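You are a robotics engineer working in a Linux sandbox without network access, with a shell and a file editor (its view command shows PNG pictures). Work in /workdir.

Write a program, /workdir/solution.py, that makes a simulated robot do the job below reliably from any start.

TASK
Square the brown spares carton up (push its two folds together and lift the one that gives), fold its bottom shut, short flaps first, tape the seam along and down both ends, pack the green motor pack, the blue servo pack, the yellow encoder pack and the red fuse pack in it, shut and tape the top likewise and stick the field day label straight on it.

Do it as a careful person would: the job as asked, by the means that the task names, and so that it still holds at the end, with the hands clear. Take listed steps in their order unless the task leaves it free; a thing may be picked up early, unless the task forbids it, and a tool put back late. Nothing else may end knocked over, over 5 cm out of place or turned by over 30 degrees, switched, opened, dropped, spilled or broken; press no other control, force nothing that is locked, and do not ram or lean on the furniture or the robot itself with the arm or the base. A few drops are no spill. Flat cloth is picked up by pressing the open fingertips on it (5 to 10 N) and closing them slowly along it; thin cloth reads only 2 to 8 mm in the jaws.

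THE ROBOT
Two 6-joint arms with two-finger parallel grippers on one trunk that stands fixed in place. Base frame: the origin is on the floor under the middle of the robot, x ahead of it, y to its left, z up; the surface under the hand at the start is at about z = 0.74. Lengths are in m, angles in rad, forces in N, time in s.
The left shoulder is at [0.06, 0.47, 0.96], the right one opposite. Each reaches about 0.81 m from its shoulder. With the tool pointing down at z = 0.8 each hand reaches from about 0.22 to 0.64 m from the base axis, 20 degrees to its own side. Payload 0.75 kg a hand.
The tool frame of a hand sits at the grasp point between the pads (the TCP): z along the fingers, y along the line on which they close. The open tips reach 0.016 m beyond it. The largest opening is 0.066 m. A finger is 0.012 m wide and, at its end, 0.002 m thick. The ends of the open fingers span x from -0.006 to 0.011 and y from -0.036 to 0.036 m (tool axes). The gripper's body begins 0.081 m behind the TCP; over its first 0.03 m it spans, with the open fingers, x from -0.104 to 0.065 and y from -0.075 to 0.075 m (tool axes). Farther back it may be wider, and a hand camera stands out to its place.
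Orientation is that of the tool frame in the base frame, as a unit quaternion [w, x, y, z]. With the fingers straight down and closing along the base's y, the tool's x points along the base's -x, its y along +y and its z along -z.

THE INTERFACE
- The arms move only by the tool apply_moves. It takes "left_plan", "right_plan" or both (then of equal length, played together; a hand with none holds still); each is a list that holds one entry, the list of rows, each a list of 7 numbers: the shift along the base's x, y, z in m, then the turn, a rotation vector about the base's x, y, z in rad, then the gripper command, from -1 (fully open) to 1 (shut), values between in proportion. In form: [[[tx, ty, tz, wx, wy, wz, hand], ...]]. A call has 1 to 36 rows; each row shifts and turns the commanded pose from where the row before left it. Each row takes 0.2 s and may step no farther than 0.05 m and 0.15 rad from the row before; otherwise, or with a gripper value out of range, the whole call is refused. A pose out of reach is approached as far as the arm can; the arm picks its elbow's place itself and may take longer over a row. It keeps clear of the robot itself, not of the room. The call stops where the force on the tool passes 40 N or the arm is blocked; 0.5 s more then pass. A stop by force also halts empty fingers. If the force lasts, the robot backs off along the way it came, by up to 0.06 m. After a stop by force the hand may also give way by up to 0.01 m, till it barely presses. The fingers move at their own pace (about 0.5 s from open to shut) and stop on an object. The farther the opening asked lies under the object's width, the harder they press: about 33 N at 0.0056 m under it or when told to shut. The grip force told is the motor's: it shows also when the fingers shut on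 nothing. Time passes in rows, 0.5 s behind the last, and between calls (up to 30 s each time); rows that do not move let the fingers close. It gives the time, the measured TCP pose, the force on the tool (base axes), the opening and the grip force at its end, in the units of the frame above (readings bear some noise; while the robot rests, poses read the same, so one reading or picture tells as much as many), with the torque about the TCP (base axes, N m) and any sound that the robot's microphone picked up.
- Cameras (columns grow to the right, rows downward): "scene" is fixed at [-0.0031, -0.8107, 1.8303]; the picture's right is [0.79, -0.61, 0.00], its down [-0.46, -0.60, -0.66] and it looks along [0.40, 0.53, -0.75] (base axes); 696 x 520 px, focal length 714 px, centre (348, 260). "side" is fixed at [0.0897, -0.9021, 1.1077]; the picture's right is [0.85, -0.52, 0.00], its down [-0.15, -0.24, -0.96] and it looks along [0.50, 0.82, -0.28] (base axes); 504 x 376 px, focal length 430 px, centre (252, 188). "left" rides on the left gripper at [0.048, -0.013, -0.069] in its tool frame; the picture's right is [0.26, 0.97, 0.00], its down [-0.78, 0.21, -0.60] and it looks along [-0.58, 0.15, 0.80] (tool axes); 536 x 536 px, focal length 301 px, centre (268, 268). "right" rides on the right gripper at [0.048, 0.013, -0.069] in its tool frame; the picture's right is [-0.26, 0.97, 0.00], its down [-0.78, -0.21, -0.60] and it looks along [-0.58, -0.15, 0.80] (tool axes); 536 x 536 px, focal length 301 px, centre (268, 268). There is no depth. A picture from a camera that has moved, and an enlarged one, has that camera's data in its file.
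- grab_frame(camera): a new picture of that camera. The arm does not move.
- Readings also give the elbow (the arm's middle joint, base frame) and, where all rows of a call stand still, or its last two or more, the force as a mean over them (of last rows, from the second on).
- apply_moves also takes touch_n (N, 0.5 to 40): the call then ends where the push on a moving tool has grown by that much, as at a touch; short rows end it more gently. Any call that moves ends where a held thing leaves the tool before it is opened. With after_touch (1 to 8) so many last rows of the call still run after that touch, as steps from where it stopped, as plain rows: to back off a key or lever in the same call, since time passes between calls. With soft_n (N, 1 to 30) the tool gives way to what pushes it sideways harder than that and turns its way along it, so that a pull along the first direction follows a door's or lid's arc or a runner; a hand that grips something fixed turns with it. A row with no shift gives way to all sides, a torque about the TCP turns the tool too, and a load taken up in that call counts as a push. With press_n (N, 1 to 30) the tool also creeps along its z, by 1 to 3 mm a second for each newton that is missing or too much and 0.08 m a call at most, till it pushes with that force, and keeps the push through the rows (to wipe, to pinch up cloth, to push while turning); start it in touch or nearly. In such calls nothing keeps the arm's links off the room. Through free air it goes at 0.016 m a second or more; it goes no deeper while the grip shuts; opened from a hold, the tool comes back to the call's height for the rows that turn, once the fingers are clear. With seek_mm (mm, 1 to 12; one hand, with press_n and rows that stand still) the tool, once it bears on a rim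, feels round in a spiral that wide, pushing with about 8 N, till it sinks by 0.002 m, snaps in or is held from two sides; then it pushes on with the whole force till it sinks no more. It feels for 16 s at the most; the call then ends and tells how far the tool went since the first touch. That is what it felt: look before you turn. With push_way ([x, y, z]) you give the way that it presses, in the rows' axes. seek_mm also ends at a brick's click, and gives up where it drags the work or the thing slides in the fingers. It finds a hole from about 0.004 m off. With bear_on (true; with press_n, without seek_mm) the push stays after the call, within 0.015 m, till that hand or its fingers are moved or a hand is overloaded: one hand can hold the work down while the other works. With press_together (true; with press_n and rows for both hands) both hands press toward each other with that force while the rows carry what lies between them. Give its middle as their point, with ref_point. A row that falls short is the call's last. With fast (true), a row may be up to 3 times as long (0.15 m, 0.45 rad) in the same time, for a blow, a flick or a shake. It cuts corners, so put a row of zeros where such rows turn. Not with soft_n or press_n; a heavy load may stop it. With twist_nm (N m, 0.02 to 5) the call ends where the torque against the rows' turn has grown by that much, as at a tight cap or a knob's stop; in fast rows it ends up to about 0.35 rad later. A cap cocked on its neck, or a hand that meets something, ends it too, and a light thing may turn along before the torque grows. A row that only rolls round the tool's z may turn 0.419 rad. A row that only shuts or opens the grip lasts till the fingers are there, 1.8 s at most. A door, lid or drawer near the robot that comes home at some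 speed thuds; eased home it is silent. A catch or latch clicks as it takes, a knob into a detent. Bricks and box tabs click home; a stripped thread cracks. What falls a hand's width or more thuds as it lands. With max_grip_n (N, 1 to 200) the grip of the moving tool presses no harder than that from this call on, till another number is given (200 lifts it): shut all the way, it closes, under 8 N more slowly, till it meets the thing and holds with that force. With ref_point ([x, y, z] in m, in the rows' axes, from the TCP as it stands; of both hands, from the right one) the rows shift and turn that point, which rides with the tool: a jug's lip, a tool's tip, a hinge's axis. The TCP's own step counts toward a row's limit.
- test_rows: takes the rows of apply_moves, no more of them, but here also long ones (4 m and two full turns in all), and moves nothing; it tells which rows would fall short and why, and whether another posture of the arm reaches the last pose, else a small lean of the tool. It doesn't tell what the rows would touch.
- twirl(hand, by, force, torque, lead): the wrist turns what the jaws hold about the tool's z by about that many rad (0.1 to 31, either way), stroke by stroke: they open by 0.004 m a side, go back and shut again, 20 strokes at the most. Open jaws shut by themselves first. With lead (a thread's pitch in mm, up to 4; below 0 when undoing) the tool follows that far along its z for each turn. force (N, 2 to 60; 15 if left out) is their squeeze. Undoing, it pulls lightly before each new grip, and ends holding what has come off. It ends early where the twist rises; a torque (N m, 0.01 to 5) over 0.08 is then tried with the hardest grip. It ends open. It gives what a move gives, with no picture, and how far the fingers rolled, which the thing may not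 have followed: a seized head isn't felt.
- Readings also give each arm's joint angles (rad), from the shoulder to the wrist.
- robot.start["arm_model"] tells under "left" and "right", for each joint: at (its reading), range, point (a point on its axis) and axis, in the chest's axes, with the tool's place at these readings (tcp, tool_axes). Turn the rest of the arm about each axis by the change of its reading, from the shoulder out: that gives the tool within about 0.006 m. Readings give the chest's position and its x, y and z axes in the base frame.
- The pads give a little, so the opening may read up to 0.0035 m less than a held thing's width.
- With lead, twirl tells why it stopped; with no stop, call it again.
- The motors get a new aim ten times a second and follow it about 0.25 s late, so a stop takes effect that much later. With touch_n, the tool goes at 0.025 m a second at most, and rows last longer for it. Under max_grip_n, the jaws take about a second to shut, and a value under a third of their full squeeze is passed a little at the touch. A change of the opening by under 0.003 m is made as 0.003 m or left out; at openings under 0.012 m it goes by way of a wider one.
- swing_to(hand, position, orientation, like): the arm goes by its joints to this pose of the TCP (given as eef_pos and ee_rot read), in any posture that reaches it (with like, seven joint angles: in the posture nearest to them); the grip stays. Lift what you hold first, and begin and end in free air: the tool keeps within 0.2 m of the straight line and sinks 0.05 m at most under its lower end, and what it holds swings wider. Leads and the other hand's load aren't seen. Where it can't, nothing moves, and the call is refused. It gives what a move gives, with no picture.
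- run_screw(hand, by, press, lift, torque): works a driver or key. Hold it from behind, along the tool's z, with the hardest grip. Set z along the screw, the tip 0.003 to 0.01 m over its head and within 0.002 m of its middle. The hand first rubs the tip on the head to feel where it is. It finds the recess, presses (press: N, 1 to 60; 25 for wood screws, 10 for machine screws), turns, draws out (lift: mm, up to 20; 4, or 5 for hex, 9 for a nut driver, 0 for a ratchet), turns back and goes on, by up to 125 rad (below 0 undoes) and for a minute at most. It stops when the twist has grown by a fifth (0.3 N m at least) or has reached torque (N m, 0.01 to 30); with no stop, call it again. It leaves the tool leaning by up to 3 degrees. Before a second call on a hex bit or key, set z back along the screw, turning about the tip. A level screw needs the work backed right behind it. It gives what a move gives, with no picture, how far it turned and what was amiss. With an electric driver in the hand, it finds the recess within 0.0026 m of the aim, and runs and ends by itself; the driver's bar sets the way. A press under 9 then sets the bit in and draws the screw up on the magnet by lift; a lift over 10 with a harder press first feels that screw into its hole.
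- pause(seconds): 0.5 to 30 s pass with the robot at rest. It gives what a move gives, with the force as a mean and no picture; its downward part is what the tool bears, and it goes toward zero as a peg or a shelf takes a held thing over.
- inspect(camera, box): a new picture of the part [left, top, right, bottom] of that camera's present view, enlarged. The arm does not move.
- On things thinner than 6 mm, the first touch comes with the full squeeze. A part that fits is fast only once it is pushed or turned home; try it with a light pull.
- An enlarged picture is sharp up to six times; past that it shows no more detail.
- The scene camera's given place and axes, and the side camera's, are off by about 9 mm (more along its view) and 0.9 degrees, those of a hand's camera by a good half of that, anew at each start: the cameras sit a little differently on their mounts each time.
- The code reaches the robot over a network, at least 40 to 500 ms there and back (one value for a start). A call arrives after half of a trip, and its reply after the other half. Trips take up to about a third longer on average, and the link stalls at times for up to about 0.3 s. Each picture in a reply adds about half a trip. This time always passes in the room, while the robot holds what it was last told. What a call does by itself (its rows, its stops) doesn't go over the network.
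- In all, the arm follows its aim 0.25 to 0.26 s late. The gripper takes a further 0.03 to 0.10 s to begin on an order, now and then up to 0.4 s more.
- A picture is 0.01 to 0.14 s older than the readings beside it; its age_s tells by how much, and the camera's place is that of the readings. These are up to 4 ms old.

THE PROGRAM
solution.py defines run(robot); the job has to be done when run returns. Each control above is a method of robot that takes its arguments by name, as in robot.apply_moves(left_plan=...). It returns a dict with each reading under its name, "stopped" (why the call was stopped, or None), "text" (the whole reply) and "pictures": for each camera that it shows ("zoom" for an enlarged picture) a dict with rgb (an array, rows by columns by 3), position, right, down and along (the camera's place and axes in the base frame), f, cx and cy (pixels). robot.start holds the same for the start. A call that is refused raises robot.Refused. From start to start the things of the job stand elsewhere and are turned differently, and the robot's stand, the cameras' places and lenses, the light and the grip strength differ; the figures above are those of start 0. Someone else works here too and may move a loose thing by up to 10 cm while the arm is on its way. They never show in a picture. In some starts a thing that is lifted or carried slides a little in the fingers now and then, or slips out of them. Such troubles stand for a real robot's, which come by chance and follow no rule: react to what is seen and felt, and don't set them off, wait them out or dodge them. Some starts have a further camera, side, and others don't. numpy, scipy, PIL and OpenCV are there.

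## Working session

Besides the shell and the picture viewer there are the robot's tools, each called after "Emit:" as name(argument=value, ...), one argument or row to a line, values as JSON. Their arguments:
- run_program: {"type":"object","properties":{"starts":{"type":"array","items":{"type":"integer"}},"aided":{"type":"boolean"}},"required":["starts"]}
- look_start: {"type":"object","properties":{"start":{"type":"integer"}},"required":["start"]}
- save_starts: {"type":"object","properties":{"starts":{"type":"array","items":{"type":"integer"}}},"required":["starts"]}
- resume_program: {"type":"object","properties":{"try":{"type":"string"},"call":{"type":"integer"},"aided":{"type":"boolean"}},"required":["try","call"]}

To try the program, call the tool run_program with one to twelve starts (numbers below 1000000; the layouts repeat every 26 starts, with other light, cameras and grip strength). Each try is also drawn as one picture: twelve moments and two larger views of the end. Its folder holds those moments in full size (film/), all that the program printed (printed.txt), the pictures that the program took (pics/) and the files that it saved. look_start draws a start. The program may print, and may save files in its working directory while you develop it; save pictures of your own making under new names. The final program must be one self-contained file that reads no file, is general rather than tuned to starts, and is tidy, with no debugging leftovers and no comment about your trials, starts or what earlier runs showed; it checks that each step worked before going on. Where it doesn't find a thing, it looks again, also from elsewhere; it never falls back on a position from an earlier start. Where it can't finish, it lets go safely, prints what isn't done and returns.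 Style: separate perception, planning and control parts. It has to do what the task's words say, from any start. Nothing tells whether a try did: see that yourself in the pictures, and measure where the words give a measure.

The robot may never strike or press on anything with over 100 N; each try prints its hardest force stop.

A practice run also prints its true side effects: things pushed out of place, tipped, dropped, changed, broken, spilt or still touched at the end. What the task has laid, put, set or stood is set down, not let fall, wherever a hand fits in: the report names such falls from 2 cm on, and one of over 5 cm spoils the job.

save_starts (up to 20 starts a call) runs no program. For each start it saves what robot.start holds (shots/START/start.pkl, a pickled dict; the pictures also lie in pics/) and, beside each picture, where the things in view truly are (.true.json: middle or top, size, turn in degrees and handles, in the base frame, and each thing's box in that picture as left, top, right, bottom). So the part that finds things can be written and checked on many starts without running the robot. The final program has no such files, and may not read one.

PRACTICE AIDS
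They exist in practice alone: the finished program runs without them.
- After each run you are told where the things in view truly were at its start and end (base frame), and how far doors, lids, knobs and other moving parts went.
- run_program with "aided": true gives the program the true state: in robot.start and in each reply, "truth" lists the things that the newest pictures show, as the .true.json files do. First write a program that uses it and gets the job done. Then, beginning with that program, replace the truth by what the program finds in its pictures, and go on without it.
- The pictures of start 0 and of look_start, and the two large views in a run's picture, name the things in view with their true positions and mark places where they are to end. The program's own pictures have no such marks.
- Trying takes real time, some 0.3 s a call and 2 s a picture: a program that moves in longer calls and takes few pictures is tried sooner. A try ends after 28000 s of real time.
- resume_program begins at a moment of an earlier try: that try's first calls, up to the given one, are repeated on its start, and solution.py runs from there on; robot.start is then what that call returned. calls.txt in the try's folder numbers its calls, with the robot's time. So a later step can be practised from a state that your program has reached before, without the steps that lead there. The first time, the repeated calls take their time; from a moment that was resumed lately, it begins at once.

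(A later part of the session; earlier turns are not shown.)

```bash
cd /workdir; cat src/g_rig.py src/h_hands.py
```

```text
# ======================================================================
# Control: moving the arms
# ======================================================================

ROW_TIME = 0.2


class Arm:
    """One arm: turns true tool poses into commands that make up for its offsets, sag and friction."""

    def __init__(self, side, start):
        self.side = side
        self.model = ArmModel(start["arm_model"][side], np.array(start["chest position"], float))
        self.offsets = np.zeros(6)  # true joint angles less the readings
        self.jaws = -1.0
        self.weight, self.balance = 0.0, np.zeros(3)  # of what it holds, in the tool frame
        self.update(start)
        self.hold()

    def update(self, reply):
        w, x, y, z = reply[self.side + "_ee_rot"]
        self.reported = Pose(reply[self.side + "_eef_pos"], Rotation.from_quat([x, y, z, w]).as_matrix())
        self.read = np.array(reply[self.side + "_joint angles"], float)[self.model.used]
        self.force = np.array(reply[self.side + "_ft_force"], float)
        self.gap = float(reply[self.side + "_finger_gap"])

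    def correct(self, offsets):
        self.offsets = offsets
        self.model.limits = self.model.ranges + np.column_stack([np.maximum(offsets, 0), np.minimum(offsets, 0)])

    @property
    def q(self):
        return self.read + self.offsets

    @property
    def pose(self):
        return self.model.chain(self.q)[0]

    def hold(self):
        """Take over the robot's own state after a stop: it aims at where it stands."""
        self.aim, self.sent, self.wanted = self.pose, self.reported, self.read
        self.lead, self.trim = np.zeros(6), np.zeros(6)

    def track(self, poses):
        track = self.model.follow(poses, self.q)
        if track is None or self.model.room(track) < 0:
            raise Trouble("a move of the %s arm is out of reach" % self.side)
        return track

    def bearing_load(self, pose, q):
        """The joint angles to aim at for the hand to be at a pose, whose true joint angles are q."""
        return q - self.offsets + self.model.give(q, pose.pushing(Z * self.weight, pose(self.balance)).load)

    def row(self, pose, q):
        wanted = self.bearing_load(pose, q) + self.trim
        self.lead = np.clip(self.lead + 10 * (wanted - self.wanted), -JOINT_FRICTION, JOINT_FRICTION)
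        command = self.model.chain(wanted + self.lead)[0]
        step = np.r_[command.p - self.sent.p, to_rotvec(command.R @ self.sent.R.T)]
        step[:3] *= min(1.0, 0.0495 / max(norm(step[:3]), 1e-9))
        step[3:] *= min(1.0, 0.149 / max(norm(step[3:]), 1e-9))
        self.sent = Pose(self.sent.p + step[:3], from_rotvec(step[3:]) @ self.sent.R)
        self.aim, self.wanted = pose, wanted
        return [float(v) for v in step] + [self.jaws]

    @property
    def aimed(self):
        return self.track([self.aim])[0]


class Rig:
    """Both arms. Goals are true tool poses, given as {side: pose or list of poses}."""

    def __init__(self, robot):
        self.robot = robot
        self.arms = {s: Arm(s, robot.start) for s in SIDES}
        self.heard = ""  # the sounds of the last call

    def __getitem__(self, side):
        return self.arms[side]

    def note(self, reply, sides):
        """Take in the reply to a call in which these hands took part."""
        for arm in self.arms.values():
            arm.update(reply)
        self.heard = reply["text"].partition("heard:")[2].partition("\n")[0]
        if reply["stopped"]:
            for side in sides:
                self[side].hold()
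            raise Trouble(reply["stopped"])
        return reply

    def jump(self, side, q):
        """Let the robot go to these near joint angles by its own way; its aim is known from then on."""
        arm = self[side]
        aim = arm.model.chain(q)[0]
        wanted, like = arm.bearing_load(aim, q), np.zeros(7)
        like[arm.model.used] = wanted
        command = arm.model.chain(wanted)[0]
        x, y, z, w = Rotation.from_matrix(command.R).as_quat()
        self.note(self.robot.swing_to(hand=side, position=command.p.tolist(), orientation=[w, x, y, z], like=like.tolist()),
                  [side])
        arm.hold()
        arm.aim, arm.sent, arm.wanted = aim, command, wanted

    def take_over(self, side):
        self.jump(side, self[side].q)

    def play(self, paths):
        """Send each hand's poses, one a row."""
        tracks = {s: list(zip(poses, self[s].track(poses))) for s, poses in paths.items()}
        for first in range(0, max(len(t) for t in tracks.values()), 36):
            plans = {s + "_plan": [[self[s].row(*step) for step in t[first:first + 36]]] for s, t in tracks.items()}
            if "out of reach" in self.note(self.robot.apply_moves(**plans), tracks)["text"]:
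                for side in tracks:
                    self.take_over(side)
                raise Trouble("a move fell short")

    def go(self, paths, speed=0.15, spin=0.6):
        """Move through waypoints along straight lines; the hands reach their n-th waypoints together."""
        paths = {s: [self[s].aim] + (p if isinstance(p, list) else [p]) for s, p in paths.items()}
        legs = max(len(p) for p in paths.values()) - 1
        paths = {s: p + [p[-1]] * (legs + 1 - len(p)) for s, p in paths.items()}
        steps = {s: [] for s in paths}
        for i in range(legs):
            seconds = 0.0
            for s, p in paths.items():
                distance, angle = p[i].gap(p[i + 1])
                seconds = max(seconds, distance / speed, angle / spin, norm(p[i + 1].load - p[i].load) / 12)
                if distance > 0.05:
                    self[s].trim = np.zeros(6)
            rows = max(1, math.ceil(seconds / ROW_TIME - 1e-6))
            for s, p in paths.items():
                steps[s] += [p[i].toward(p[i + 1], k / rows) for k in range(1, rows + 1)]
        self.play(steps)

    def push(self, paths, speed):
        """Go through waypoints against something that yields. A hand that trails pushes harder till it has caught up."""
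        more = dict.fromkeys(paths, 0.0)
        for poses in zip(*paths.values()):
            goals = dict(zip(paths, poses))
            ways = {side: pose.load[:3] / max(norm(pose.load[:3]), 0.1) for side, pose in goals.items()}
            for _ in range(4):
                self.go({side: pose.pushing(more[side] * ways[side]) for side, pose in goals.items()}, speed)
                lags = {side: (pose.p - self[side].pose.p) @ ways[side] for side, pose in goals.items()}
                for side, lag in lags.items():
                    if lag:
                        missing = lag / self[side].model.softness(self[side].q, ways[side])
                        more[side] = float(np.clip(more[side] + 0.8 * missing, -norm(goals[side].load[:3]), 8))
                if max(lags.values()) < 0.007:
                    break
            if max(lags.values()) > 0.014:
                raise Trouble("what the hands push doesn't yield")

    def set_jaws(self, side, gap):
        jaws = float(np.clip(1 - 2 * gap / MAX_GAP, -1, 1))
        if jaws != self[side].jaws:
            self[side].jaws = jaws
            self.play({side: [self[side].aim]})

    def settle(self, sides, tolerances=(0.0015, 0.003, 0.005)):
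        """In free air, bring the hands onto their aims by making up for what the joints still miss."""
        for tolerance in tolerances:
            late = [self[s] for s in sides if self[s].pose.gap(self[s].aim)[0] > tolerance]
            for arm in late:
                arm.trim = arm.trim + np.clip(arm.aimed - arm.q, -0.03, 0.03)
            if late:
                self.play({arm.side: [arm.aim] for arm in late})

    def swing(self, goals, speed=0.22, spin=0.7):
        """Go to joint angles. The robot's own planner takes a wrist through its straight posture."""
        starts, rows = {}, 0
        for side, goal in goals.items():
            arm = self[side]
            arm.trim = np.zeros(6)
            stops = arm.model.stops(arm.aimed, goal)
            if len(stops) > 2:
                self.swing({side: stops[1]}, speed, spin)
                self.jump(side, stops[2])
            starts[side] = arm.aimed
            probe = [arm.model.chain(q)[0] for q in np.linspace(starts[side], goal, 13)]
            seconds = 12 * max(max(np.divide(a.gap(b), (speed, spin))) for a, b in zip(probe, probe[1:]))
            rows = max(rows, math.ceil(seconds / ROW_TIME - 0.01))
        if rows:
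            self.play({s: [self[s].model.chain(q)[0] for q in np.linspace(starts[s], goals[s], rows + 1)[1:]] for s in goals})

    def pause(self, seconds):
        self.note(self.robot.pause(seconds=seconds), SIDES)


class Eyes:
    """Takes pictures and places them with the calibration."""

    def __init__(self, robot, rig):
        self.robot, self.rig = robot, rig
        self.calibration = Calibration({side: rig[side].model for side in SIDES})
        self.gains = {}

    def view(self, camera):
        return View(self.robot.grab_frame(camera=camera)["pictures"][camera], camera, self.rig.arms.get(camera))

    def read(self, view, hiding=None):
        """The view as a sight, without what lies behind the hiding balls."""
        self.calibration.place(view)
        if hiding is not None:
            view.cover(hiding)
        return Sight(view, self.gains[view.camera])

    def calibrate(self, views):
        if self.calibration.fit(views) > 0.003:
            raise Trouble("the pictures don't agree well enough to calibrate the arms")
        for camera in Calibration.CAMERAS:
            self.gains[camera] = white_balance([view for view in views if view.camera == camera])
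        for side in SIDES:
            self.rig[side].correct(self.calibration.offsets(side))
            self.rig.take_over(side)
        return [self.read(view) for view in views]


def part(move, first, last=None):
    """Some of a move's waypoints."""
    return {side: path[first:last] for side, path in move.paths.items()}


class Hands:
    """Takes the hands about the room on clear ways."""

    def __init__(self, rig, planner):
        self.rig, self.planner = rig, planner
        self.held = dict.fromkeys(SIDES)  # balls that cover what each hand holds, in its tool frame

    def balls(self, side):
        return self.planner.balls(side, [self.rig[side].aim], self.rig[side].gap, self.held[side])

    def travel(self, side, path, gap=None, other_stays=False):
        """Bring a hand to the start of a path, in the posture that suits all of it. The other hand makes way.

        A heavy thing is carried low, and turned the short way round.
        """
        arm, held = self.rig[side], self.held[side]
        margin, goal = arm.model.rate(path, arm.aimed)
        if margin < -0.2:
            raise Trouble("a move of the %s arm is out of reach" % side)
        if arm.weight:
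            goal = min((q for room, q in arm.model.postures(path) if room >= min(margin, 0.1)),
                       key=functools.partial(arm.model.turning, arm.aimed))
        widest = arm.gap if gap is None or held is not None else max(arm.gap, gap)

        def route():
            return self.planner.route(side, arm.aimed, goal, widest, held, self.balls(OTHER[side]), arm.weight > 0)

        if np.abs(goal - arm.aimed).max() > 0.002:
            if not other_stays and (apart(self.planner.balls(side, along(path), widest, held), self.balls(OTHER[side])) < 0.05
                                    or not self.planner.can(route)):
                self.rest(OTHER[side])
            for q in route():
                self.rig.swing({side: q}, spin=0.7 if held is None else 0.4)
        if gap is not None and held is None:
            self.rig.set_jaws(side, gap)

    def begin(self, move):
        for k, (side, path) in enumerate(move.paths.items()):
            there = self.rig[side].aim.gap(path[0])[0] < 0.02
            self.travel(side, path, move.gap, k > 0 or there and len(move.paths) > 1)

    def rest(self, side):
        self.travel(side, [self.planner.home(side)], other_stays=True)

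    def hold(self, side, thing=None, grip=None, weight=0.0, balance=(0, 0, 0)):
        """Note what a hand holds from now on: a thing in its own frame, and the hand's pose in that frame."""
        arm = self.rig[side]
        self.held[side] = None if thing is None else swept(outline(thing), [grip.inv()])
        arm.weight, arm.balance = weight, np.zeros(3) if thing is None else grip.inv()(balance)

    def withdraw(self, side):
        """Draw a hand out of whatever it is doing: a little back, and up."""
        arm = self.rig[side]
        here = arm.pose
        inward = unit((arm.model.shoulder - here.p) * (1, 1, 0))
        rise = max(SAFE_LEVEL - 0.05 - here.p[2], 0)
        for height, back in ((rise, 0), (rise, 0.04), (rise / 2, 0.04), (0, 0)) if rise else ():
            drawn = here.shifted(-here.R[:, 2] * 0.025)
            path = [here, drawn, drawn.shifted(Z * height + inward * back)]
            if self.planner.can(arm.track, along(path)):
                self.rig.go({side: path}, speed=0.08)
                break

    def take_over(self, side):
        """The robot refuses this while the hands are close together."""
        try:
            self.rig.take_over(side)
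        except self.rig.robot.Refused:
            self.rest(side)
            self.rig.take_over(side)


class Scout:
    """Keeps the planner's world up to date by looking at it."""

    def __init__(self, eyes, hands):
        self.eyes, self.hands, self.rig, self.planner = eyes, hands, hands.rig, hands.planner
        self.fallen = {}  # the points of the table over which things have left a hand

    def sights(self, cameras):
        """Pictures from where the cameras are now."""
        return [self.eyes.read(self.eyes.view(camera), np.concatenate(
            [self.hands.balls(side) for side in SIDES if side != camera])) for camera in cameras]

    def look(self, target, sides, distance, around=0, slant=35):
        """Pictures of a target by those of these hands that get to see it, from their shoulders' side or so far round."""
        sights = []
        for side in sides:
            view = side, target, distance, bearing(self.rig[side].model.shoulder - target) + rad(around), slant
            if self.hands.held[side] is None and self.planner.can(self.planner.watch, *view):
                self.hands.begin(self.planner.watch(*view))
                sights += self.sights([side])
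        return sights

    def look_at_end(self, side):
        """A picture of the end of the carton that is toward a hand, and of its top."""
        carton = self.planner.world.things["carton"]
        target = carton.frame((0, SIGN[side] * END, carton.top - 0.01))
        self.hands.begin(self.planner.watch(side, target, 0.24, bearing(target - carton.frame.p), 45))
        return self.sights([side])[0]

    def look_inside(self, name):
        """Find the open carton anew from right above, and a pack if it is in there."""
        world = self.planner.world
        sights = [sight for around in (70, -20)
                  for sight in self.look(world.things["carton"].frame(Z * 0.05), ["right"], 0.29, around, 12)]
        carton = self.locate("carton", sights=sights)
        tops = [block.corners()[:, 2].max() for block in world.packed.values()]
        block = find_pack(sights, name, TABLE + vec(FLOOR, *tops))
        return block if block and carton.holds(block) else None

    def look_at_label(self):
        """The angle by which the label is askew on the carton; None if it is not on there."""
        sights = self.look(self.planner.world.things["carton"].frame(Z * TALL), SIDES, 0.33, 0, 25)
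        place = label_place(self.locate("carton", sights=sights), "left")
        label = find_label(sights, place)
        return label and abs(wrap(label.yaw - place.yaw))

    def sweep(self):
        """Pictures of the whole table."""
        sights = []
        for side, y in (("left", 0.4), ("left", 0.2), ("left", 0), ("right", -0.1), ("right", -0.35), ("right", -0.6)):
            for x, around in ((0.36, 25), (0.54, -25)):
                sights += self.look(vec(x, y, TABLE), [side], 0.36, around)
        return sights + self.sights(["scene"])

    def survey(self):
        """Calibrate the arms and the cameras, and find everything."""
        rig, views = self.rig, []
        for side in SIDES:
            rig.take_over(side)
            rig.set_jaws(side, MAX_GAP)
        for k, poses in enumerate(zip(*(surveying(side, rig[side].model.shoulder) for side in SIDES))):
            rig.swing({side: rig[side].model.rate([pose], rig[side].aimed)[1] for side, pose in zip(SIDES, poses)})
            views += [self.eyes.view(camera) for camera in SIDES + ("scene",) * (k in (0, len(SURVEY) - 1))]
        sights = self.eyes.calibrate(views)
        if self.chart(sights):
            missing = self.chart(sights + self.sweep())
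            if missing:
                raise Trouble("not to be seen: " + ", ".join(TITLES[name] for name in missing))

    def chart(self, sights):
        """Make the world from these pictures; returns the names of the things that they don't show."""
        things = {name: thing for name in COLOURS if (thing := self.find(sights, name))}
        edge = table_edge(sights)
        known = [block for thing in things.values() for block in thing.blocks()]
        self.planner.world = World(edge, things, clutter(sights, edge, known))
        return [name for name in COLOURS if name not in things]

    @staticmethod
    def find(sights, name, guess=None):
        if name in PACKS:
            return find_pack(sights, name)
        if name != "carton":
            return find_gun(sights) if name == "gun" else find_feeder(sights)
        if guess is None:
            return find_flat_carton(sights)
        return find_sleeve(sights, guess) if isinstance(guess, Sleeve) else find_carton(sights, guess)

    def locate(self, name, sides=None, sights=()):
        """Find a thing anew: in the pictures given, then from near where it was, then all over the table."""
        things, sights = self.planner.world.things, list(sights)
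        target = self.fallen.pop(name, middle(things[name]))
        sides = sides or (SIDES if name == "carton" else ["left" if target[1] > -0.03 else "right"])
        distance = 0.4 if name == "carton" else 0.3
        looks = [functools.partial(self.look, target, sides, distance + more, around)
                 for more, around in ((0, 0), (0.06, 50), (0.06, -50))]
        if name == "gun":
            looks[0] = lambda: self.look(target, sides, 0.38, 45, 25) + self.look(target, sides, distance)
        for look in [list] * bool(sights) + looks + [self.sweep]:
            sights += look()
            thing = sights and self.find(sights, name, things[name])
            if name in PACKS and isinstance(things["carton"], Carton):
                if things["carton"].holds(thing) if thing else look is looks[0]:
                    thing = self.look_inside(name)
            if thing:
                things[name] = thing
                return thing
        raise Trouble("the %s is not to be seen" % TITLES[name])

    def stays(self, name, sides):
        """Whether a thing that these hands have come to is where it was taken to be. If not, it is found anew."""
        before = self.planner.world.things[name]
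        sights = self.sights([side for side in sides if self.hands.held[side] is None])
        if name not in PACKS and shown_in_place(sights + self.sights(["scene"]), COLOURS[name], before):
            return True
        now = self.locate(name, sights=sights if name in PACKS else ())
        return norm(middle(now) - middle(before)) < 0.015
```

```bash
cd /workdir; cat src/d_see.py; cat src/y_dev.py
```

```text
# ======================================================================
# Perception: colours and shapes
# ======================================================================

MAT_COLOUR = vec(112, 140, 139)

# Hue (degrees), its tolerance and the least saturation, in the plane of log(red/green) and log(blue/green).
HUES = {"green": (214, 16, 0.33), "blue": (132, 26, 0.27), "yellow": (275, 12, 0.45), "red": (353, 24, 0.38),
        "brown": (299, 30, 0.17), "orange": (295, 16, 0.62), "mat": (183, 24, 0.09)}


def ramp(values, width):
    return np.clip(0.5 + values / width, 0, 1)


def white_balance(views):
    """The gains that give the mat its usual colour in these pictures of one camera."""
    pixels = np.concatenate([view.rgb[::4, ::4][view.clear[::4, ::4] > 0] for view in views]) + 2.0
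    red, blue = np.log(pixels[:, [0, 2]] / pixels[:, [1]]).T
    mat = (np.abs(red + 0.23) < 0.14) & (np.abs(blue) < 0.15) & (pixels[:, 1] > 70)
    return MAT_COLOUR / np.median(pixels[mat], 0) if mat.sum() > 200 else np.ones(3)


class Sight:
    """A placed picture, read as how far each pixel is of each colour. Only the maps that were used last are kept."""

    def __init__(self, view, gains):
        self.view, self.gains = view, gains.astype(np.float32)

    @functools.lru_cache(10)
    def tones(self):
        """Each pixel's hue, saturation and light."""
        rgb = (cv2.GaussianBlur(self.view.rgb.astype(np.float32), (0, 0), 0.7) + 2) * self.gains
        red, blue = np.log(rgb[..., 0] / rgb[..., 1]), np.log(rgb[..., 2] / rgb[..., 1])
        return np.degrees(np.arctan2(blue, red)), np.hypot(red, blue), rgb.max(2) / float(MAT_COLOUR.max())

    @property
    def saturation(self):
        return self.tones()[1]

    @property
    def light(self):
        return self.tones()[2]

    @functools.lru_cache(8)
    def slopes(self):
        """How fast the light changes along the picture's two axes, relative to itself."""
        level = cv2.GaussianBlur(np.log(self.light + 0.05), (0, 0), 0.7)
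        return np.dstack([cv2.Sobel(level, -1, *order, scale=1 / 8) for order in ((1, 0), (0, 1))])

    @functools.lru_cache(20)
    def colour(self, name):
        hues, saturation, light = self.tones()
        if name == "white":
            share = ramp(0.16 - saturation, 0.06) * ramp(light - 1.25, 0.2)
        elif name == "bench":
            share = ramp(0.07 - saturation, 0.03) * ramp(0.3 - np.abs(light - 1.0), 0.1)
        else:
            hue, tolerance, least = HUES[name]
            share = (ramp(tolerance - np.abs(wrap(hues - hue, 360)), 8) * ramp(saturation - least, least / 2)
                     * ramp(light - 0.2, 0.1))
            if name == "mat":
                share *= ramp(0.42 - saturation, 0.06) * ramp(light - 0.4, 0.1)
        return (share * self.view.clear).astype(np.float32)

    @functools.lru_cache(32)
    def evidence(self, name):
        """From 1 where a thing of this colour shows, to -1 where the table does. Print on it counts half."""
        own, mat = self.colour(name), self.colour("mat")
        if name == "white":
            own = cv2.morphologyEx(own, cv2.MORPH_CLOSE, np.ones((9, 9)))
        elif name in PACKS:
            own = np.maximum(own, 0.5 * enclosed(own > 0.5) * (1 - mat))
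        against = np.maximum(np.maximum(mat, 0.5 * self.colour("bench")), 0.25)
        signed = (own - against * np.clip(1 - 2 * own, 0, 1) ** 0.5) * self.view.clear
        return cv2.GaussianBlur(signed.astype(np.float32), (0, 0), 1.3)


def enclosed(mask):
    """The convex hulls of a mask's patches."""
    hulls = np.zeros(mask.shape, np.uint8)
    joined = cv2.morphologyEx(mask.astype(np.uint8), cv2.MORPH_CLOSE, np.ones((5, 5)))
    for outline in cv2.findContours(joined, cv2.RETR_EXTERNAL, cv2.CHAIN_APPROX_SIMPLE)[0]:
        cv2.fillConvexPoly(hulls, cv2.convexHull(outline), 1)
    return hulls


def silhouette(view, pieces):
    """What convex pieces cover in a picture: the slices of their window and a mask of it."""
    local = [view.pose.inv()(points) for points in pieces]
    outlines = [view.centre + view.f * p[:, :2] / np.maximum(p[:, 2:], 0.004) for p in local if p[:, 2].max() > 0.01]
    every = np.concatenate(outlines or [np.zeros((1, 2))])
    low, high = (np.clip(corner, 0, view.clear.shape[::-1]).astype(int) for corner in (every.min(0), every.max(0) + 2))
    mask = np.zeros((high - low)[::-1], np.uint8)
    if mask.size:
        for outline in outlines:
            cv2.fillConvexPoly(mask, cv2.convexHull(((outline - low) * 16).astype(np.int32)), 1, shift=4)
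    return (slice(low[1], high[1]), slice(low[0], high[0])), mask


def covered(sights, pieces, image):
    """The sum over all pictures of image(sight) within the pieces' silhouette."""
    total = 0.0
    for sight in sights:
        window, mask = silhouette(sight.view, pieces)
        if mask.size:
            total += float(np.einsum("ij,ij->", image(sight)[window], mask))
    return total


def share(sights, pieces, image):
    """The mean of image(sight) over the pieces' silhouettes."""
    return covered(sights, pieces, image) / max(covered(sights, pieces, lambda s: s.view.clear.astype(np.float32)), 50)


def best_sights(sights, pieces, count):
    """The pictures that show most of the pieces."""
    areas = [covered([sight], pieces, lambda s: s.view.clear.astype(np.float32)) for sight in sights]
    return [sights[k] for k in np.argsort(areas)[::-1][:count] if areas[k] > 100]


def climb(score, start, steps, halvings=5):
    """Pattern search for the values with the best score."""
    best, steps = np.array(start, float), np.array(steps, float)
    top = score(best)
    for _ in range(halvings + 1):
        for _ in range(12):
            before = best
            for step in np.diag(steps):
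                for trial in (best + step, best - step):
                    if (value := score(trial)) > top:
                        best, top = trial, value
                        break
            if best is before:
                break
            if (value := score(2 * best - before)) > top:
                best, top = 2 * best - before, value
        steps = steps / 2
    return best


def fit_shape(sights, colour, shape, start, steps, count=6):
    """The values for which shape(values), a list of convex pieces, covers the colour best; and how well (0 to 1)."""
    sights = best_sights(sights, shape(start), count)
    values = climb(lambda v: covered(sights, shape(v), lambda s: s.evidence(colour)), start, steps)
    return values, share(sights, shape(values), lambda s: s.evidence(colour))


# The part of the table that the arms can reach, as a frame and its half sizes.
WORK_AREA = flat_pose(0.48, -0.1, TABLE, 0), 0.28, 0.75


def seen_from_above(sights, points, image):
    """The mean of image(sight) at points over the pictures that show them, and the number of those."""
    total, count = np.zeros(points.shape[:2]), np.zeros(points.shape[:2])
    for sight in sights:
        view = sight.view
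        way = view.pose.p - points
        shown = view.sample(points, view.clear) * (way[..., 2] > 0.3 * np.linalg.norm(way, axis=2))
        shown = shown * (way @ view.pose.R[:, 2] < 0)
        total += shown * view.sample(points, image(sight))
        count += shown
    return total / np.maximum(count, 1), count


def likely_places(sights, colour, size, height, count=3, step=0.004):
    """Where a rectangle of this colour may lie at a height over the table: the best (x, y, yaw)."""
    area, half_x, half_y = WORK_AREA
    points = grid(area.shifted(Z * height), half_x, half_y, step)
    mean, shown = seen_from_above(sights, points, lambda s: s.evidence(colour))
    mean = (mean * shown / (shown + 0.5)).astype(np.float32)
    near = np.minimum(*(np.hypot(points[..., 0] - 0.06, points[..., 1] - y) for y in (0.47, -0.47))) < 0.76
    half = step * round((norm(size[:2]) / 2 + 0.015) / step)
    cells = grid(Pose(), half, half, step)
    yaws, scores = np.radians(np.arange(-90, 90, 7.5)), []
    for yaw in yaws:
        distance = Block(flat_pose(0, 0, 0, yaw), (size[0], size[1], 1)).distance(cells)
        inside, ring = distance < 0, (distance > 0.005) & (distance < 0.015)
        scores.append(cv2.filter2D(mean, -1, inside / inside.sum())
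                      - 0.7 * cv2.filter2D(np.maximum(mean, 0), -1, ring / ring.sum()))
    score, turned, places = np.max(scores, 0) * near * (points[..., 0] < 0.7), np.argmax(scores, 0), []
    while len(places) < count and score.max() > 0.1:
        cell = np.unravel_index(score.argmax(), score.shape)
        places.append((*points[cell][:2], yaws[turned[cell]]))
        score[np.linalg.norm(points - points[cell], axis=2) < 0.7 * size[0]] = 0
    return places


# ======================================================================
# Perception: the things. Each finder returns None where the pictures don't show its thing.
# ======================================================================


def find_pack(sights, name, levels=(TABLE,)):
    """The pack as a block that lies at one of these levels, on whichever face; the block's x is its longer side."""
    a, b, c = PACKS[name]
    found = []
    for level in levels:
        for place in likely_places(sights, name, (a, b), level - TABLE + c / 2, 5):
            near = best_sights(sights, [standing_on(level, (a, b, c), *place).corners()], 5)
            fits = []
            for (size, favour), spun in itertools.product((((a, b, c), 1.0), ((a, c, b), 0.92), ((b, c, a), 0.9)), range(4)):
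                values, _ = fit_shape(near, name, lambda v: [standing_on(level, size, *v).corners()],
                                      place + Z * spun * math.pi / 4, (0.006, 0.006, 0.15))
                block = standing_on(level, size, *values)
                fits.append((favour * covered(near, [block.corners()], lambda s: s.evidence(name)), block))
            amount, block = max(fits, key=lambda fit: fit[0])
            quality = share(near, [block.corners()], lambda s: s.evidence(name))
            printed = share(near, [block.corners()], lambda s: s.view.clear * ramp(0.3 - s.saturation, 0.1)
                            * ramp(s.light - 0.6, 0.2) * (1 - s.colour("mat")))
            if quality > 0.3 and printed > 0.1:
                found.append((amount if len(levels) > 1 else quality, block))
    return max(found, key=lambda fit: fit[0])[1] if found else None


def find_flat_carton(sights):
    """The flat carton. The slits between its upper flaps tell which way round it lies."""
    def fitted(start):
        return fit_shape(sights, "brown", lambda v: Sleeve.flat(*v).pieces(), start, (0.008, 0.008, 0.06), 8)

    for place in likely_places(sights, "brown", (LONG + SHORT, TALL + 2 * FLAP), 0.005, 2, 0.008):
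        values, quality = fitted(place)
        if quality > 0.7:
            values = min((values, values + Z * math.pi), key=lambda v: slit_light(sights, Sleeve.flat(*v).frame))
            return Sleeve.flat(*fitted(values)[0])
    return None


def slit_light(sights, frame):
    darkest = []
    for y in (-0.09, 0.09):
        points = grid(frame * Pose((SHORT - LONG / 2, y, 0.01)), 0.012, 0.02, 0.001)
        mean, shown = seen_from_above(sights, points, lambda s: s.light)
        if shown.min() > 0:
            darkest.append(mean.mean(0).min() / np.median(mean))
    return min(darkest, default=1.0)


def find_sleeve(sights, guess):
    """The lying carton near a guess."""
    def sleeve(v):
        angle = float(np.clip(v[3], FLAT, rad(135)))
        return Sleeve(flat_pose(*v[:2], TABLE, v[2]) * Pose(-X * SHORT / 2 * math.cos(angle)), angle)

    starts = [Sleeve(guess.frame, angle) for angle in (FLAT, rad(35), rad(88))]
    fits = [fit_shape(sights, "brown", lambda v: sleeve(v).pieces(), (*start.middle.p[:2], start.frame.yaw, start.angle),
                      (0.012, 0.012, 0.08, 0.15)) for start in starts]
    values, quality = max(fits, key=lambda fit: covered(sights, sleeve(fit[0]).pieces(), lambda s: s.evidence("brown")))
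    return sleeve(values) if quality > 0.6 else None


def find_carton(sights, guess):
    """The standing carton near a guess, with the angles of the flaps that are unsure."""
    def placed(carton, free):
        """The carton where its outline fits best, with these flaps free to bend; and how well it fits."""
        def shifted(v):
            flaps = carton.flaps.copy()
            flaps[free] = np.minimum(v[3:], math.pi / 2)
            return Carton(flat_pose(*v[:2], TABLE, v[2]), carton.inverted, flaps)

        values, quality = fit_shape(sights, "brown", lambda v: shifted(v).pieces(),
                                    (*carton.frame.p[:2], carton.frame.yaw, *carton.flaps[free]),
                                    (0.012, 0.012, 0.08) + (0.15,) * len(free))
        return shifted(values), quality

    sights, unsure = best_sights(sights, guess.pieces(), 6), list(guess.unsure)
    carton, quality = placed(guess, unsure)
    for _ in range(2 * bool(unsure)):
        for flap in unsure:
            carton = carton.bent([flap], flap_angle(sights, carton, flap, guess.flaps[flap]))
        carton, quality = placed(carton, [])
    return carton if quality > 0.6 else None


def flap_angle(sights, carton, flap, likely):
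    """The angle at which a flap's edges show best, and its outline fits."""
    angles = np.radians(np.arange(-102, 91, 2))
    trials = [carton.bent([flap], angle) for angle in angles]
    flaps = [trial.blocks()[1 + flap] for trial in trials]
    rim = np.array([(0, y, 0.5) for y in np.linspace(-0.45, 0.45, 14)]
                   + [(0, y, z) for y in (-0.5, 0.5) for z in np.linspace(-0.1, 0.45, 5)])
    points, onward = (np.array([block.pose(rim * block.size + step * np.where(rim[:, 2:] == 0.5, Y, Z)) for block in flaps])
                      for step in (0, 0.002))
    body, *others = (block for k, block in enumerate(carton.blocks()) if k != 1 + flap)
    screens = [Block(body.pose.shifted(-Z * 0.01), body.size), *others]
    edges = sum(edge_strength(sight, points, onward, screens).mean(1) for sight in sights)
    cover = np.array([covered(sights, trial.pieces(), lambda s: s.evidence("brown")) for trial in trials[::4]])
    outlines = np.interp(angles, angles[::4], cover / max(cover.max(), 1))
    return angles[np.argmax(edges + 10 * outlines - 0.03 * np.abs(angles - likely))]


def edge_strength(sight, points, onward, screens):
    """From 0.5 where an edge runs from a point onward, to -0.5 where none does; 0 where a screen hides the point."""
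    view = sight.view
    pixels = view.project(points)
    across = (view.project(onward) - pixels)[..., ::-1] * (-1, 1)
    across /= np.linalg.norm(across, axis=2, keepdims=True) + 1e-9
    slopes = [cv2.remap(sight.slopes(), (pixels + off * across).astype(np.float32), None, cv2.INTER_LINEAR)
              for off in range(-2, 3)]
    shown = (view.sample(points, view.clear) > 0) & ~np.any([block.hides(view.pose.p, points) for block in screens], 0)
< truncated lines 303-311 >
...5)

    def score(gun):
        return 2 * covered(near, [gun.handle.corners()], lambda s: s.evidence("red")) + covered(near, [gun.roll()], reel)

    def fitted(rest, x, y, yaw):
        """The gun that fits best near one whose handle is at this place, if a roll shows there."""
        def gun(v):
            return Gun(flat_pose(*v[:2], TABLE, v[2]) * rest)

        values = vec(x, y, yaw) - gun((0, 0, yaw)).handle.pose.p * (1, 1, 0)
        if share(near, [gun(values).roll()], lambda s: s.colour("orange")) < 0.15:
            return None
        values = climb(lambda v: score(gun(v)), values, (0.008, 0.008, 0.08), 3)
        if gun(values).up > 0:
            values = fit_shape(near, "red", lambda v: gun(v).pieces(), values, (0.004, 0.004, 0.05))[0]
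        return gun(values)

    found = []
    for x, y, yaw in likely_places(sights, "red", (0.12, 0.026), 0.036, 5):
        near = best_sights(sights, [drum(Pose((x, y, TABLE)), 0, 0, 0.12, 0.02, 0.04)], 6)
        guns = [gun for rest in GUN_RESTS for k in (0, math.pi) if (gun := fitted(rest, x, y, yaw + k))]
        for gun in sorted(guns, key=score)[-1:]:
            if share(near, [gun.handle.corners()], lambda s: s.evidence("red")) > 0.5 and share(near, [gun.roll()], reel) > 0.25:
                found.append((score(gun), gun))
    return max(found, key=lambda fit: fit[0])[1] if found else None


def find_held_gun(sights, guess):
    """The tape gun in the hand near a guess. It can tip and slide only along the faces that the jaws hold."""
    def gun(v):
        return Gun(guess.frame * Pose((v[0], 0, v[1]), turn(Y, v[2])))

    def score(v):
        return (covered(sights, gun(v).pieces(), lambda s: s.evidence("red"))
                + covered(sights, [gun(v).roll()], lambda s: s.evidence("orange")))

    found = gun(max((climb(score, (0, 0, tip), (0.004, 0.004, 0.03)) for tip in (-0.12, 0, 0.12)), key=score))
    return found if share(sights, found.pieces(), lambda s: s.colour("red")) > 0.25 else None


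def find_feeder(sights):
    """The feeder with its label; its dark top shows beyond the label's stuck end."""
    level = TABLE + FEEDER_HEIGHT
    found = []
    for place in likely_places(sights, "white", LABEL, FEEDER_HEIGHT, 5):
        (x, y, yaw), quality = fit_shape(sights, "white", lambda v: [standing_on(level, LABEL, *v).corners()], place,
                                         (0.004, 0.004, 0.08))
        for frame in (flat_pose(x, y, level, yaw + k) for k in (0, math.pi)):
            beyond = grid(frame * Pose((0.068, 0, 0)), 0.012, 0.025, 0.004)
            dark = seen_from_above(sights, beyond, lambda s: ramp(0.7 - s.light, 0.2))[0].mean()
            if quality > 0.45 and dark > 0.6:
                found.append((quality + dark, Feeder(frame)))
    return max(found, key=lambda fit: fit[0])[1] if found else None


def find_label(sights, place):
    """The frame of the label on the carton, near its place."""
    def frame(v):
        return place * flat_pose(*v[:2], 0, v[2])

    values, quality = fit_shape(sights, "white", lambda v: [Block(frame(v), LABEL).corners()], (0, 0, 0), (0.012, 0.012, 0.1))
    return frame(values) if quality > 0.4 else None


def tape_shown(sight, carton, side):
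    """Whether tape, which is of a fuller colour than the card beside it, covers one half of the seam and its end."""
    stations = [(y, 0) for y in (0.01, 0.04, 0.07, 0.1)] + [(END, -0.015), (END, -0.03)]
    points = carton.frame([[(x, SIGN[side] * y, carton.top + z) for x in (-0.056, -0.048, -0.006, 0.006, 0.048, 0.056)]
                           for y, z in stations])
    fullness = sight.view.sample(points, cv2.blur(sight.saturation, (5, 5)))
    fullness[sight.view.sample(points, sight.view.clear) == 0] = np.nan
    return bool((np.fmin(*fullness[:, 2:4].T) - np.fmin.reduce(fullness[:, [0, 1, 4, 5]], 1) > 0.15).all())


def shown_in_place(sights, colour, thing):
    """Whether the pictures show a thing where it is taken to be, and no better anywhere near by."""
    pivot = Pose(middle(thing))
    pieces = [pivot.inv()(piece) for piece in thing.pieces()]

    def shape(v):
        return [(pivot * flat_pose(*v[:2], 0, v[2]))(piece) for piece in pieces]

    near = best_sights(sights, thing.pieces(), 3)
    best = fit_shape(near, colour, shape, (0, 0, 0), (0.02, 0.02, 0.1))[1]
    return share(near, thing.pieces(), lambda s: s.evidence(colour)) > max(0.3, best - 0.12)


def table_edge(sights):
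    """The x of the table's front edge."""
    points = grid(flat_pose(0.32, -0.1, TABLE, 0), 0.14, 0.35, 0.002)
    mat = seen_from_above(sights, points, lambda s: s.colour("mat"))[0] > 0.3
    return float(np.percentile(points[0, mat.argmax(1), 0][mat.any(1)], 30))


def clutter(sights, edge, known, step=0.01):
    """Points that fill whatever stands on the table besides the known blocks: the room that no picture sees through."""
    area, half_x, half_y = WORK_AREA
    ground = grid(area, half_x, half_y, step / 2)
    bare = seen_from_above(sights, ground, lambda s: np.maximum(s.colour("mat"), s.colour("bench")))[0]
    taken = (bare < 0.3) & (ground[..., 0] > edge + 0.012)
    for block in known:
        level = np.dstack([ground[..., :2], np.full(taken.shape, block.pose.p[2])])
        taken &= block.distance(level) > 0.012 + 0.3 * block.size[2]
    taken = cv2.morphologyEx(taken.astype(np.uint8), cv2.MORPH_OPEN, np.ones((2, 2)))

    @functools.cache
    def clear_through(sight):
        """How sure it is that the table shows, in per cent."""
        pixels = np.dstack(np.meshgrid(*map(np.arange, sight.light.shape[::-1])))
        cells = (sight.view.on_level(pixels, TABLE) - ground[0, 0])[..., :2] * (1, -1) / (step / 2)
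        behind = cv2.remap(bare, cells.astype(np.float32), None, cv2.INTER_NEAREST) > 0.5
        return (100 * (sight.colour("mat") > 0.85) + 30 * sight.colour("bench") * behind).astype(np.uint8)

    columns, points = ground[::2, ::2][taken[::2, ::2] > 0][None], []
    for height in np.arange(0, 0.28, step):
        if columns.size:
            points.append(columns[0] + Z * height)
            through, count = seen_from_above(sights, columns + Z * (height + step), clear_through)
            columns = columns[:, (count * through)[0] < 80]
    return np.concatenate(points or [np.zeros((1, 3))])


# ---------------------------------------------------------------- development helpers
import pickle, json, os, glob, io, time, traceback
np.set_printoptions(precision=3, suppress=True, linewidth=170)
_G = globals()


class _P(pickle.Pickler):
    def persistent_id(self, o):
        if isinstance(o, type) and _G.get(o.__name__) is o and o.__module__ == Pose.__module__: return o.__name__
        if isinstance(o, Tap): return '@robot'


def dumps(o):
    b = io.BytesIO(); _P(b).dump(o); return b.getvalue()


def loads(b, robot=None):
    class U(pickle.Unpickler):
        def persistent_load(self, k): return robot if k == '@robot' else _G[k]
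    return U(io.BytesIO(b)).load()


class Tap:
    """Wraps the robot; logs every call and keeps the newest truth."""
    def __init__(self, robot):
        self._r = robot; self.start = robot.start; self.Refused = robot.Refused
        self.truth = {}; self.n = 0; self.k = 0; self.job = None; self.last = robot.start; self.log = open('log.txt', 'w')
        self._take(robot.start)
    def _take(self, r):
        self.fresh = set()
        for t in r.get('truth') or []:
            k = t['name'].replace('brown spares ', ''); self.truth[k] = t; self.fresh.add(k)
        if 'left_eef_pos' in r: self.last = r
    def say(self, *a):
        self.log.write('# ' + ' '.join(str(x) for x in a) + '\n'); self.log.flush()
    def __getattr__(self, name):
        f = getattr(self._r, name)
        def call(**k):
            try: r = f(**k)
            except self.Refused as e:
                self.say('REFUSED', name, e); raise
            self.n += 1; self._take(r)
            o = {a: b for a, b in k.items() if not a.endswith('_plan') and a not in ('position', 'orientation', 'like')}
            n = [(a[0], len(b[0])) for a, b in k.items() if a.endswith('_plan')]
            who = [f.name for f in traceback.extract_stack()[:-1] if f.name not in ('play', 'go', 'run', '<module>', 'call', 'wrapped')][-3:]
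            s = '%d %s %s%s t=%s %s' % (self.n, name[:5], n or '', o or '', self.last.get('time_s'), '/'.join(who))
            if r.get('stopped'): s += ' STOP=' + str(r['stopped'])
            if 'left_eef_pos' in r and name != 'grab_frame':
                for h in SIDES:
                    if self.job and (h + '_plan' in k or k.get('hand') == h or name == 'pause'):
                        a = self.job.rig[h]; q = np.array(r[h + '_joint angles'])[a.model.used] + a.offsets; m = a.model.chain(q)[0]
                        s += ' |%s p%s e%s f%s g%.0f' % (h[0], m.p, ((m.p - a.aim.p) * 1000).round().astype(int), np.round(r[h + '_ft_force']).astype(int), 1000 * r[h + '_finger_gap'])
                extra = [l for l in r['text'].split('\n') if not l.startswith(('time_s', 'left_', 'right_', 'chest', 'truth', 'left joints', 'right joints', 'stops so far')) and l.strip()]
                if extra: s += ' || ' + '; '.join(extra)[:400]
            self.log.write(s + '\n'); self.log.flush()
            return r
        return call


def snap(tap, name, cam='scene', centre=None, size=0.5):
    """Saves a picture, enlarged about a point if one is given."""
    if centre is None:
        p = tap.grab_frame(camera=cam)['pictures'][cam]
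    else:
        c = tap.cams[cam]; d = np.array(centre) - c['position']; z = d @ c['along']
        u, v = c['cx'] + c['f'] * (d @ c['right']) / z, c['cy'] + c['f'] * (d @ c['down']) / z
        W, H = 2 * c['cx'], 2 * c['cy']; w = min(W, c['f'] * size / z) / 2; h = w * H / W
        u = min(max(u, w), W - w); v = min(max(v, h), H - h)
        p = tap.inspect(camera=cam, box=[int(u - w), int(v - h), int(u + w), int(v + h)])['pictures']['zoom']
    im = np.ascontiguousarray(p['rgb'][..., ::-1]); im = (255 * (im / 255.) ** 0.75).astype(np.uint8)
    cv2.putText(im, name, (5, 20), 0, 0.7, (0, 255, 255), 2)
    cv2.imwrite('s_%03d_%s.png' % (tap.n, name), im)
    return p


fp = lambda F: '(%.3f %.3f %.1f)' % (*F.p[:2], math.degrees(F.yaw))


def describe(t):
    if isinstance(t, Sleeve): return 'sleeve%s %.0f' % (fp(t.frame), math.degrees(t.angle))
    if isinstance(t, Carton): return 'carton%s %s %s' % (fp(t.frame), 'inv' if t.inverted else 'up', np.degrees(t.flaps).round())
    if isinstance(t, Block): return 'block%s h%.3f' % (fp(t.pose), t.size[2])
    return 'None' if t is None else fp(t.frame) + (' up%d z%s' % (t.up, t.frame.R[:, 1].round(1)) if isinstance(t, Gun) else '')


def true_carton(tap):
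    T = tap.truth; s = ''
    if 'carton inside' in tap.fresh: s += ' in %s y%s t%s' % (T['carton inside']['top'], T['carton inside']['yaw'], T['carton inside'].get('tilt'))
    for k in sorted(T):
        if 'now' in T[k] and k in tap.fresh: s += ' %s=%d' % (''.join(w[0] for w in k.split()[1:3]), T[k]['now'])
    return s


def gunstate(job, tap, tag=''):
    """In-hand error of the gun from truth."""
    a = job.rig['right']; tap.grab_frame(camera='right'); t = tap.truth['red tape gun']; G = a.pose * job.in_hand[1].grip.inv()
    c, h = G.inv()(np.array(t['centre'])), G.inv()(np.array(t['handles'][0])); d = c - h
    tap.say(tag, 'gun c', (c * 1000).round(), 'pitch %.1f pry %.1f' % (math.degrees(math.atan2(d[2], d[0])), math.degrees(math.atan2(d[1], d[0]) - math.atan2(0.0173, 0.0937))), '' if 'red tape gun' in tap.fresh else 'stale')


def ends(job, tap):
    """Close pictures of both ends of the carton."""
    c = job.carton
    for side in SIDES:
        way = SIGN[side] * c.frame.R[:, 1]; target = c.frame((0, SIGN[side] * END, c.top - 0.02))
        opts = [(0.01 * abs(sl - 55) + 0.005 * abs(a), Move({side: [watching(target, turn(Z, rad(a)) @ way, 0.24, sl)]}, MAX_GAP)) for sl in (35, 45, 55, 65) for a in (0, 20, -20, 40, -40)]
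        job.hands.begin(choose(opts, job.planner.margins, 'look')); snap(tap, 'end', side)


def after(job, name, extra):
    """Runs extra() after each call of a Job method."""
    f = getattr(Job, name)
    def g(self, *a):
        r = f(self, *a); extra(); return r
    setattr(Job, name, g)


def dev_run(robot, until=None, hook=None, state=None):
    tap = Tap(robot); first = 0
    if isinstance(state, dict): state = state[int(os.getcwd().split('start')[-1])]
    if state:
        fn, = glob.glob('/workdir/runs/%s_start*/state_*_%s.pkl' % tuple(state.split(':'))) if '_' not in state else glob.glob('/workdir/runs/%s/state_*_%s.pkl' % tuple(state.split(':')))
        first, job, tap.cams, tap.n, truth, last = loads(open(fn, 'rb').read(), tap); tap.truth = {**truth, **tap.truth}; tap.last = last
        if not hasattr(job.planner.world, 'packed'): job.planner.world.packed = job.packed; first = first - (first > 4) - (first > 13)
    else:
        tap.cams = {c: {k: v for k, v in p.items() if k != 'rgb'} for c, p in robot.start['pictures'].items()}; job = Job(tap)
    tap.job = job; _G['TAP'] = tap

    def logged(name):
        f = _G[name]
        def wrapped(sights, *a):
            if 'pack' in name: tap.say('levels', a[1:])  if a[1:] else None
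            t0 = time.process_time(); r = f(sights, *a)
            tap.say(name, a[0] if a and isinstance(a[0], str) else '', describe(r) if not isinstance(r, Pose) else (r.p, np.degrees(to_rotvec(r.R))), '%.1fs' % (time.process_time() - t0),
                    ('TRUE' + true_carton(tap)) if 'carton' in name or 'sleeve' in name else '')
            if len(sights) < (20 if 'gun' in name else 8): open('f_%03d_%s.pkl' % (tap.n, name), 'wb').write(dumps(([(s.view, job.eyes.gains[s.view.camera]) for s in sights], a, r)))
            return r
        _G[name] = wrapped
    for name in [n for n in _G if n.startswith('find_')]: logged(name)
    init = Trouble.__init__
    def trouble(self, *a):
        Exception.__init__(self, *a)
        if 'choose' not in [f.name for f in traceback.extract_stack()[-2:]]: tap.say('TROUBLE', *a)
    Trouble.__init__ = trouble
    now = [first]
    def dump():
        last = {k: v for k, v in tap.last.items() if k in ('time_s',)}
        open('state_%02d_%d.pkl' % (now[0], tap.n), 'wb').write(dumps((now[0], job, tap.cams, tap.n, tap.truth, last)))
    approach = Job.approach
    def dumping(self, *a):
        if not glob.glob('state_*_%d.pkl' % tap.n): dump()
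        return approach(self, *a)
    Job.approach = dumping
    if hook and hook(job, tap): return job
    for i, (words, step) in enumerate(job.steps()):
        if i < first: continue
        now[0] = i
        for f in glob.glob('state_*_%d.pkl' % tap.n): os.remove(f)
        dump()
        if i == until: print('until', tap.n, tap.last['time_s']); return job
        tap.say('STEP', i, words, tap.n)
        if not job.attempt(words, step): print('FAILED at', i, tap.n); return job
    print('done', tap.n, tap.last['time_s'])
    return job
```

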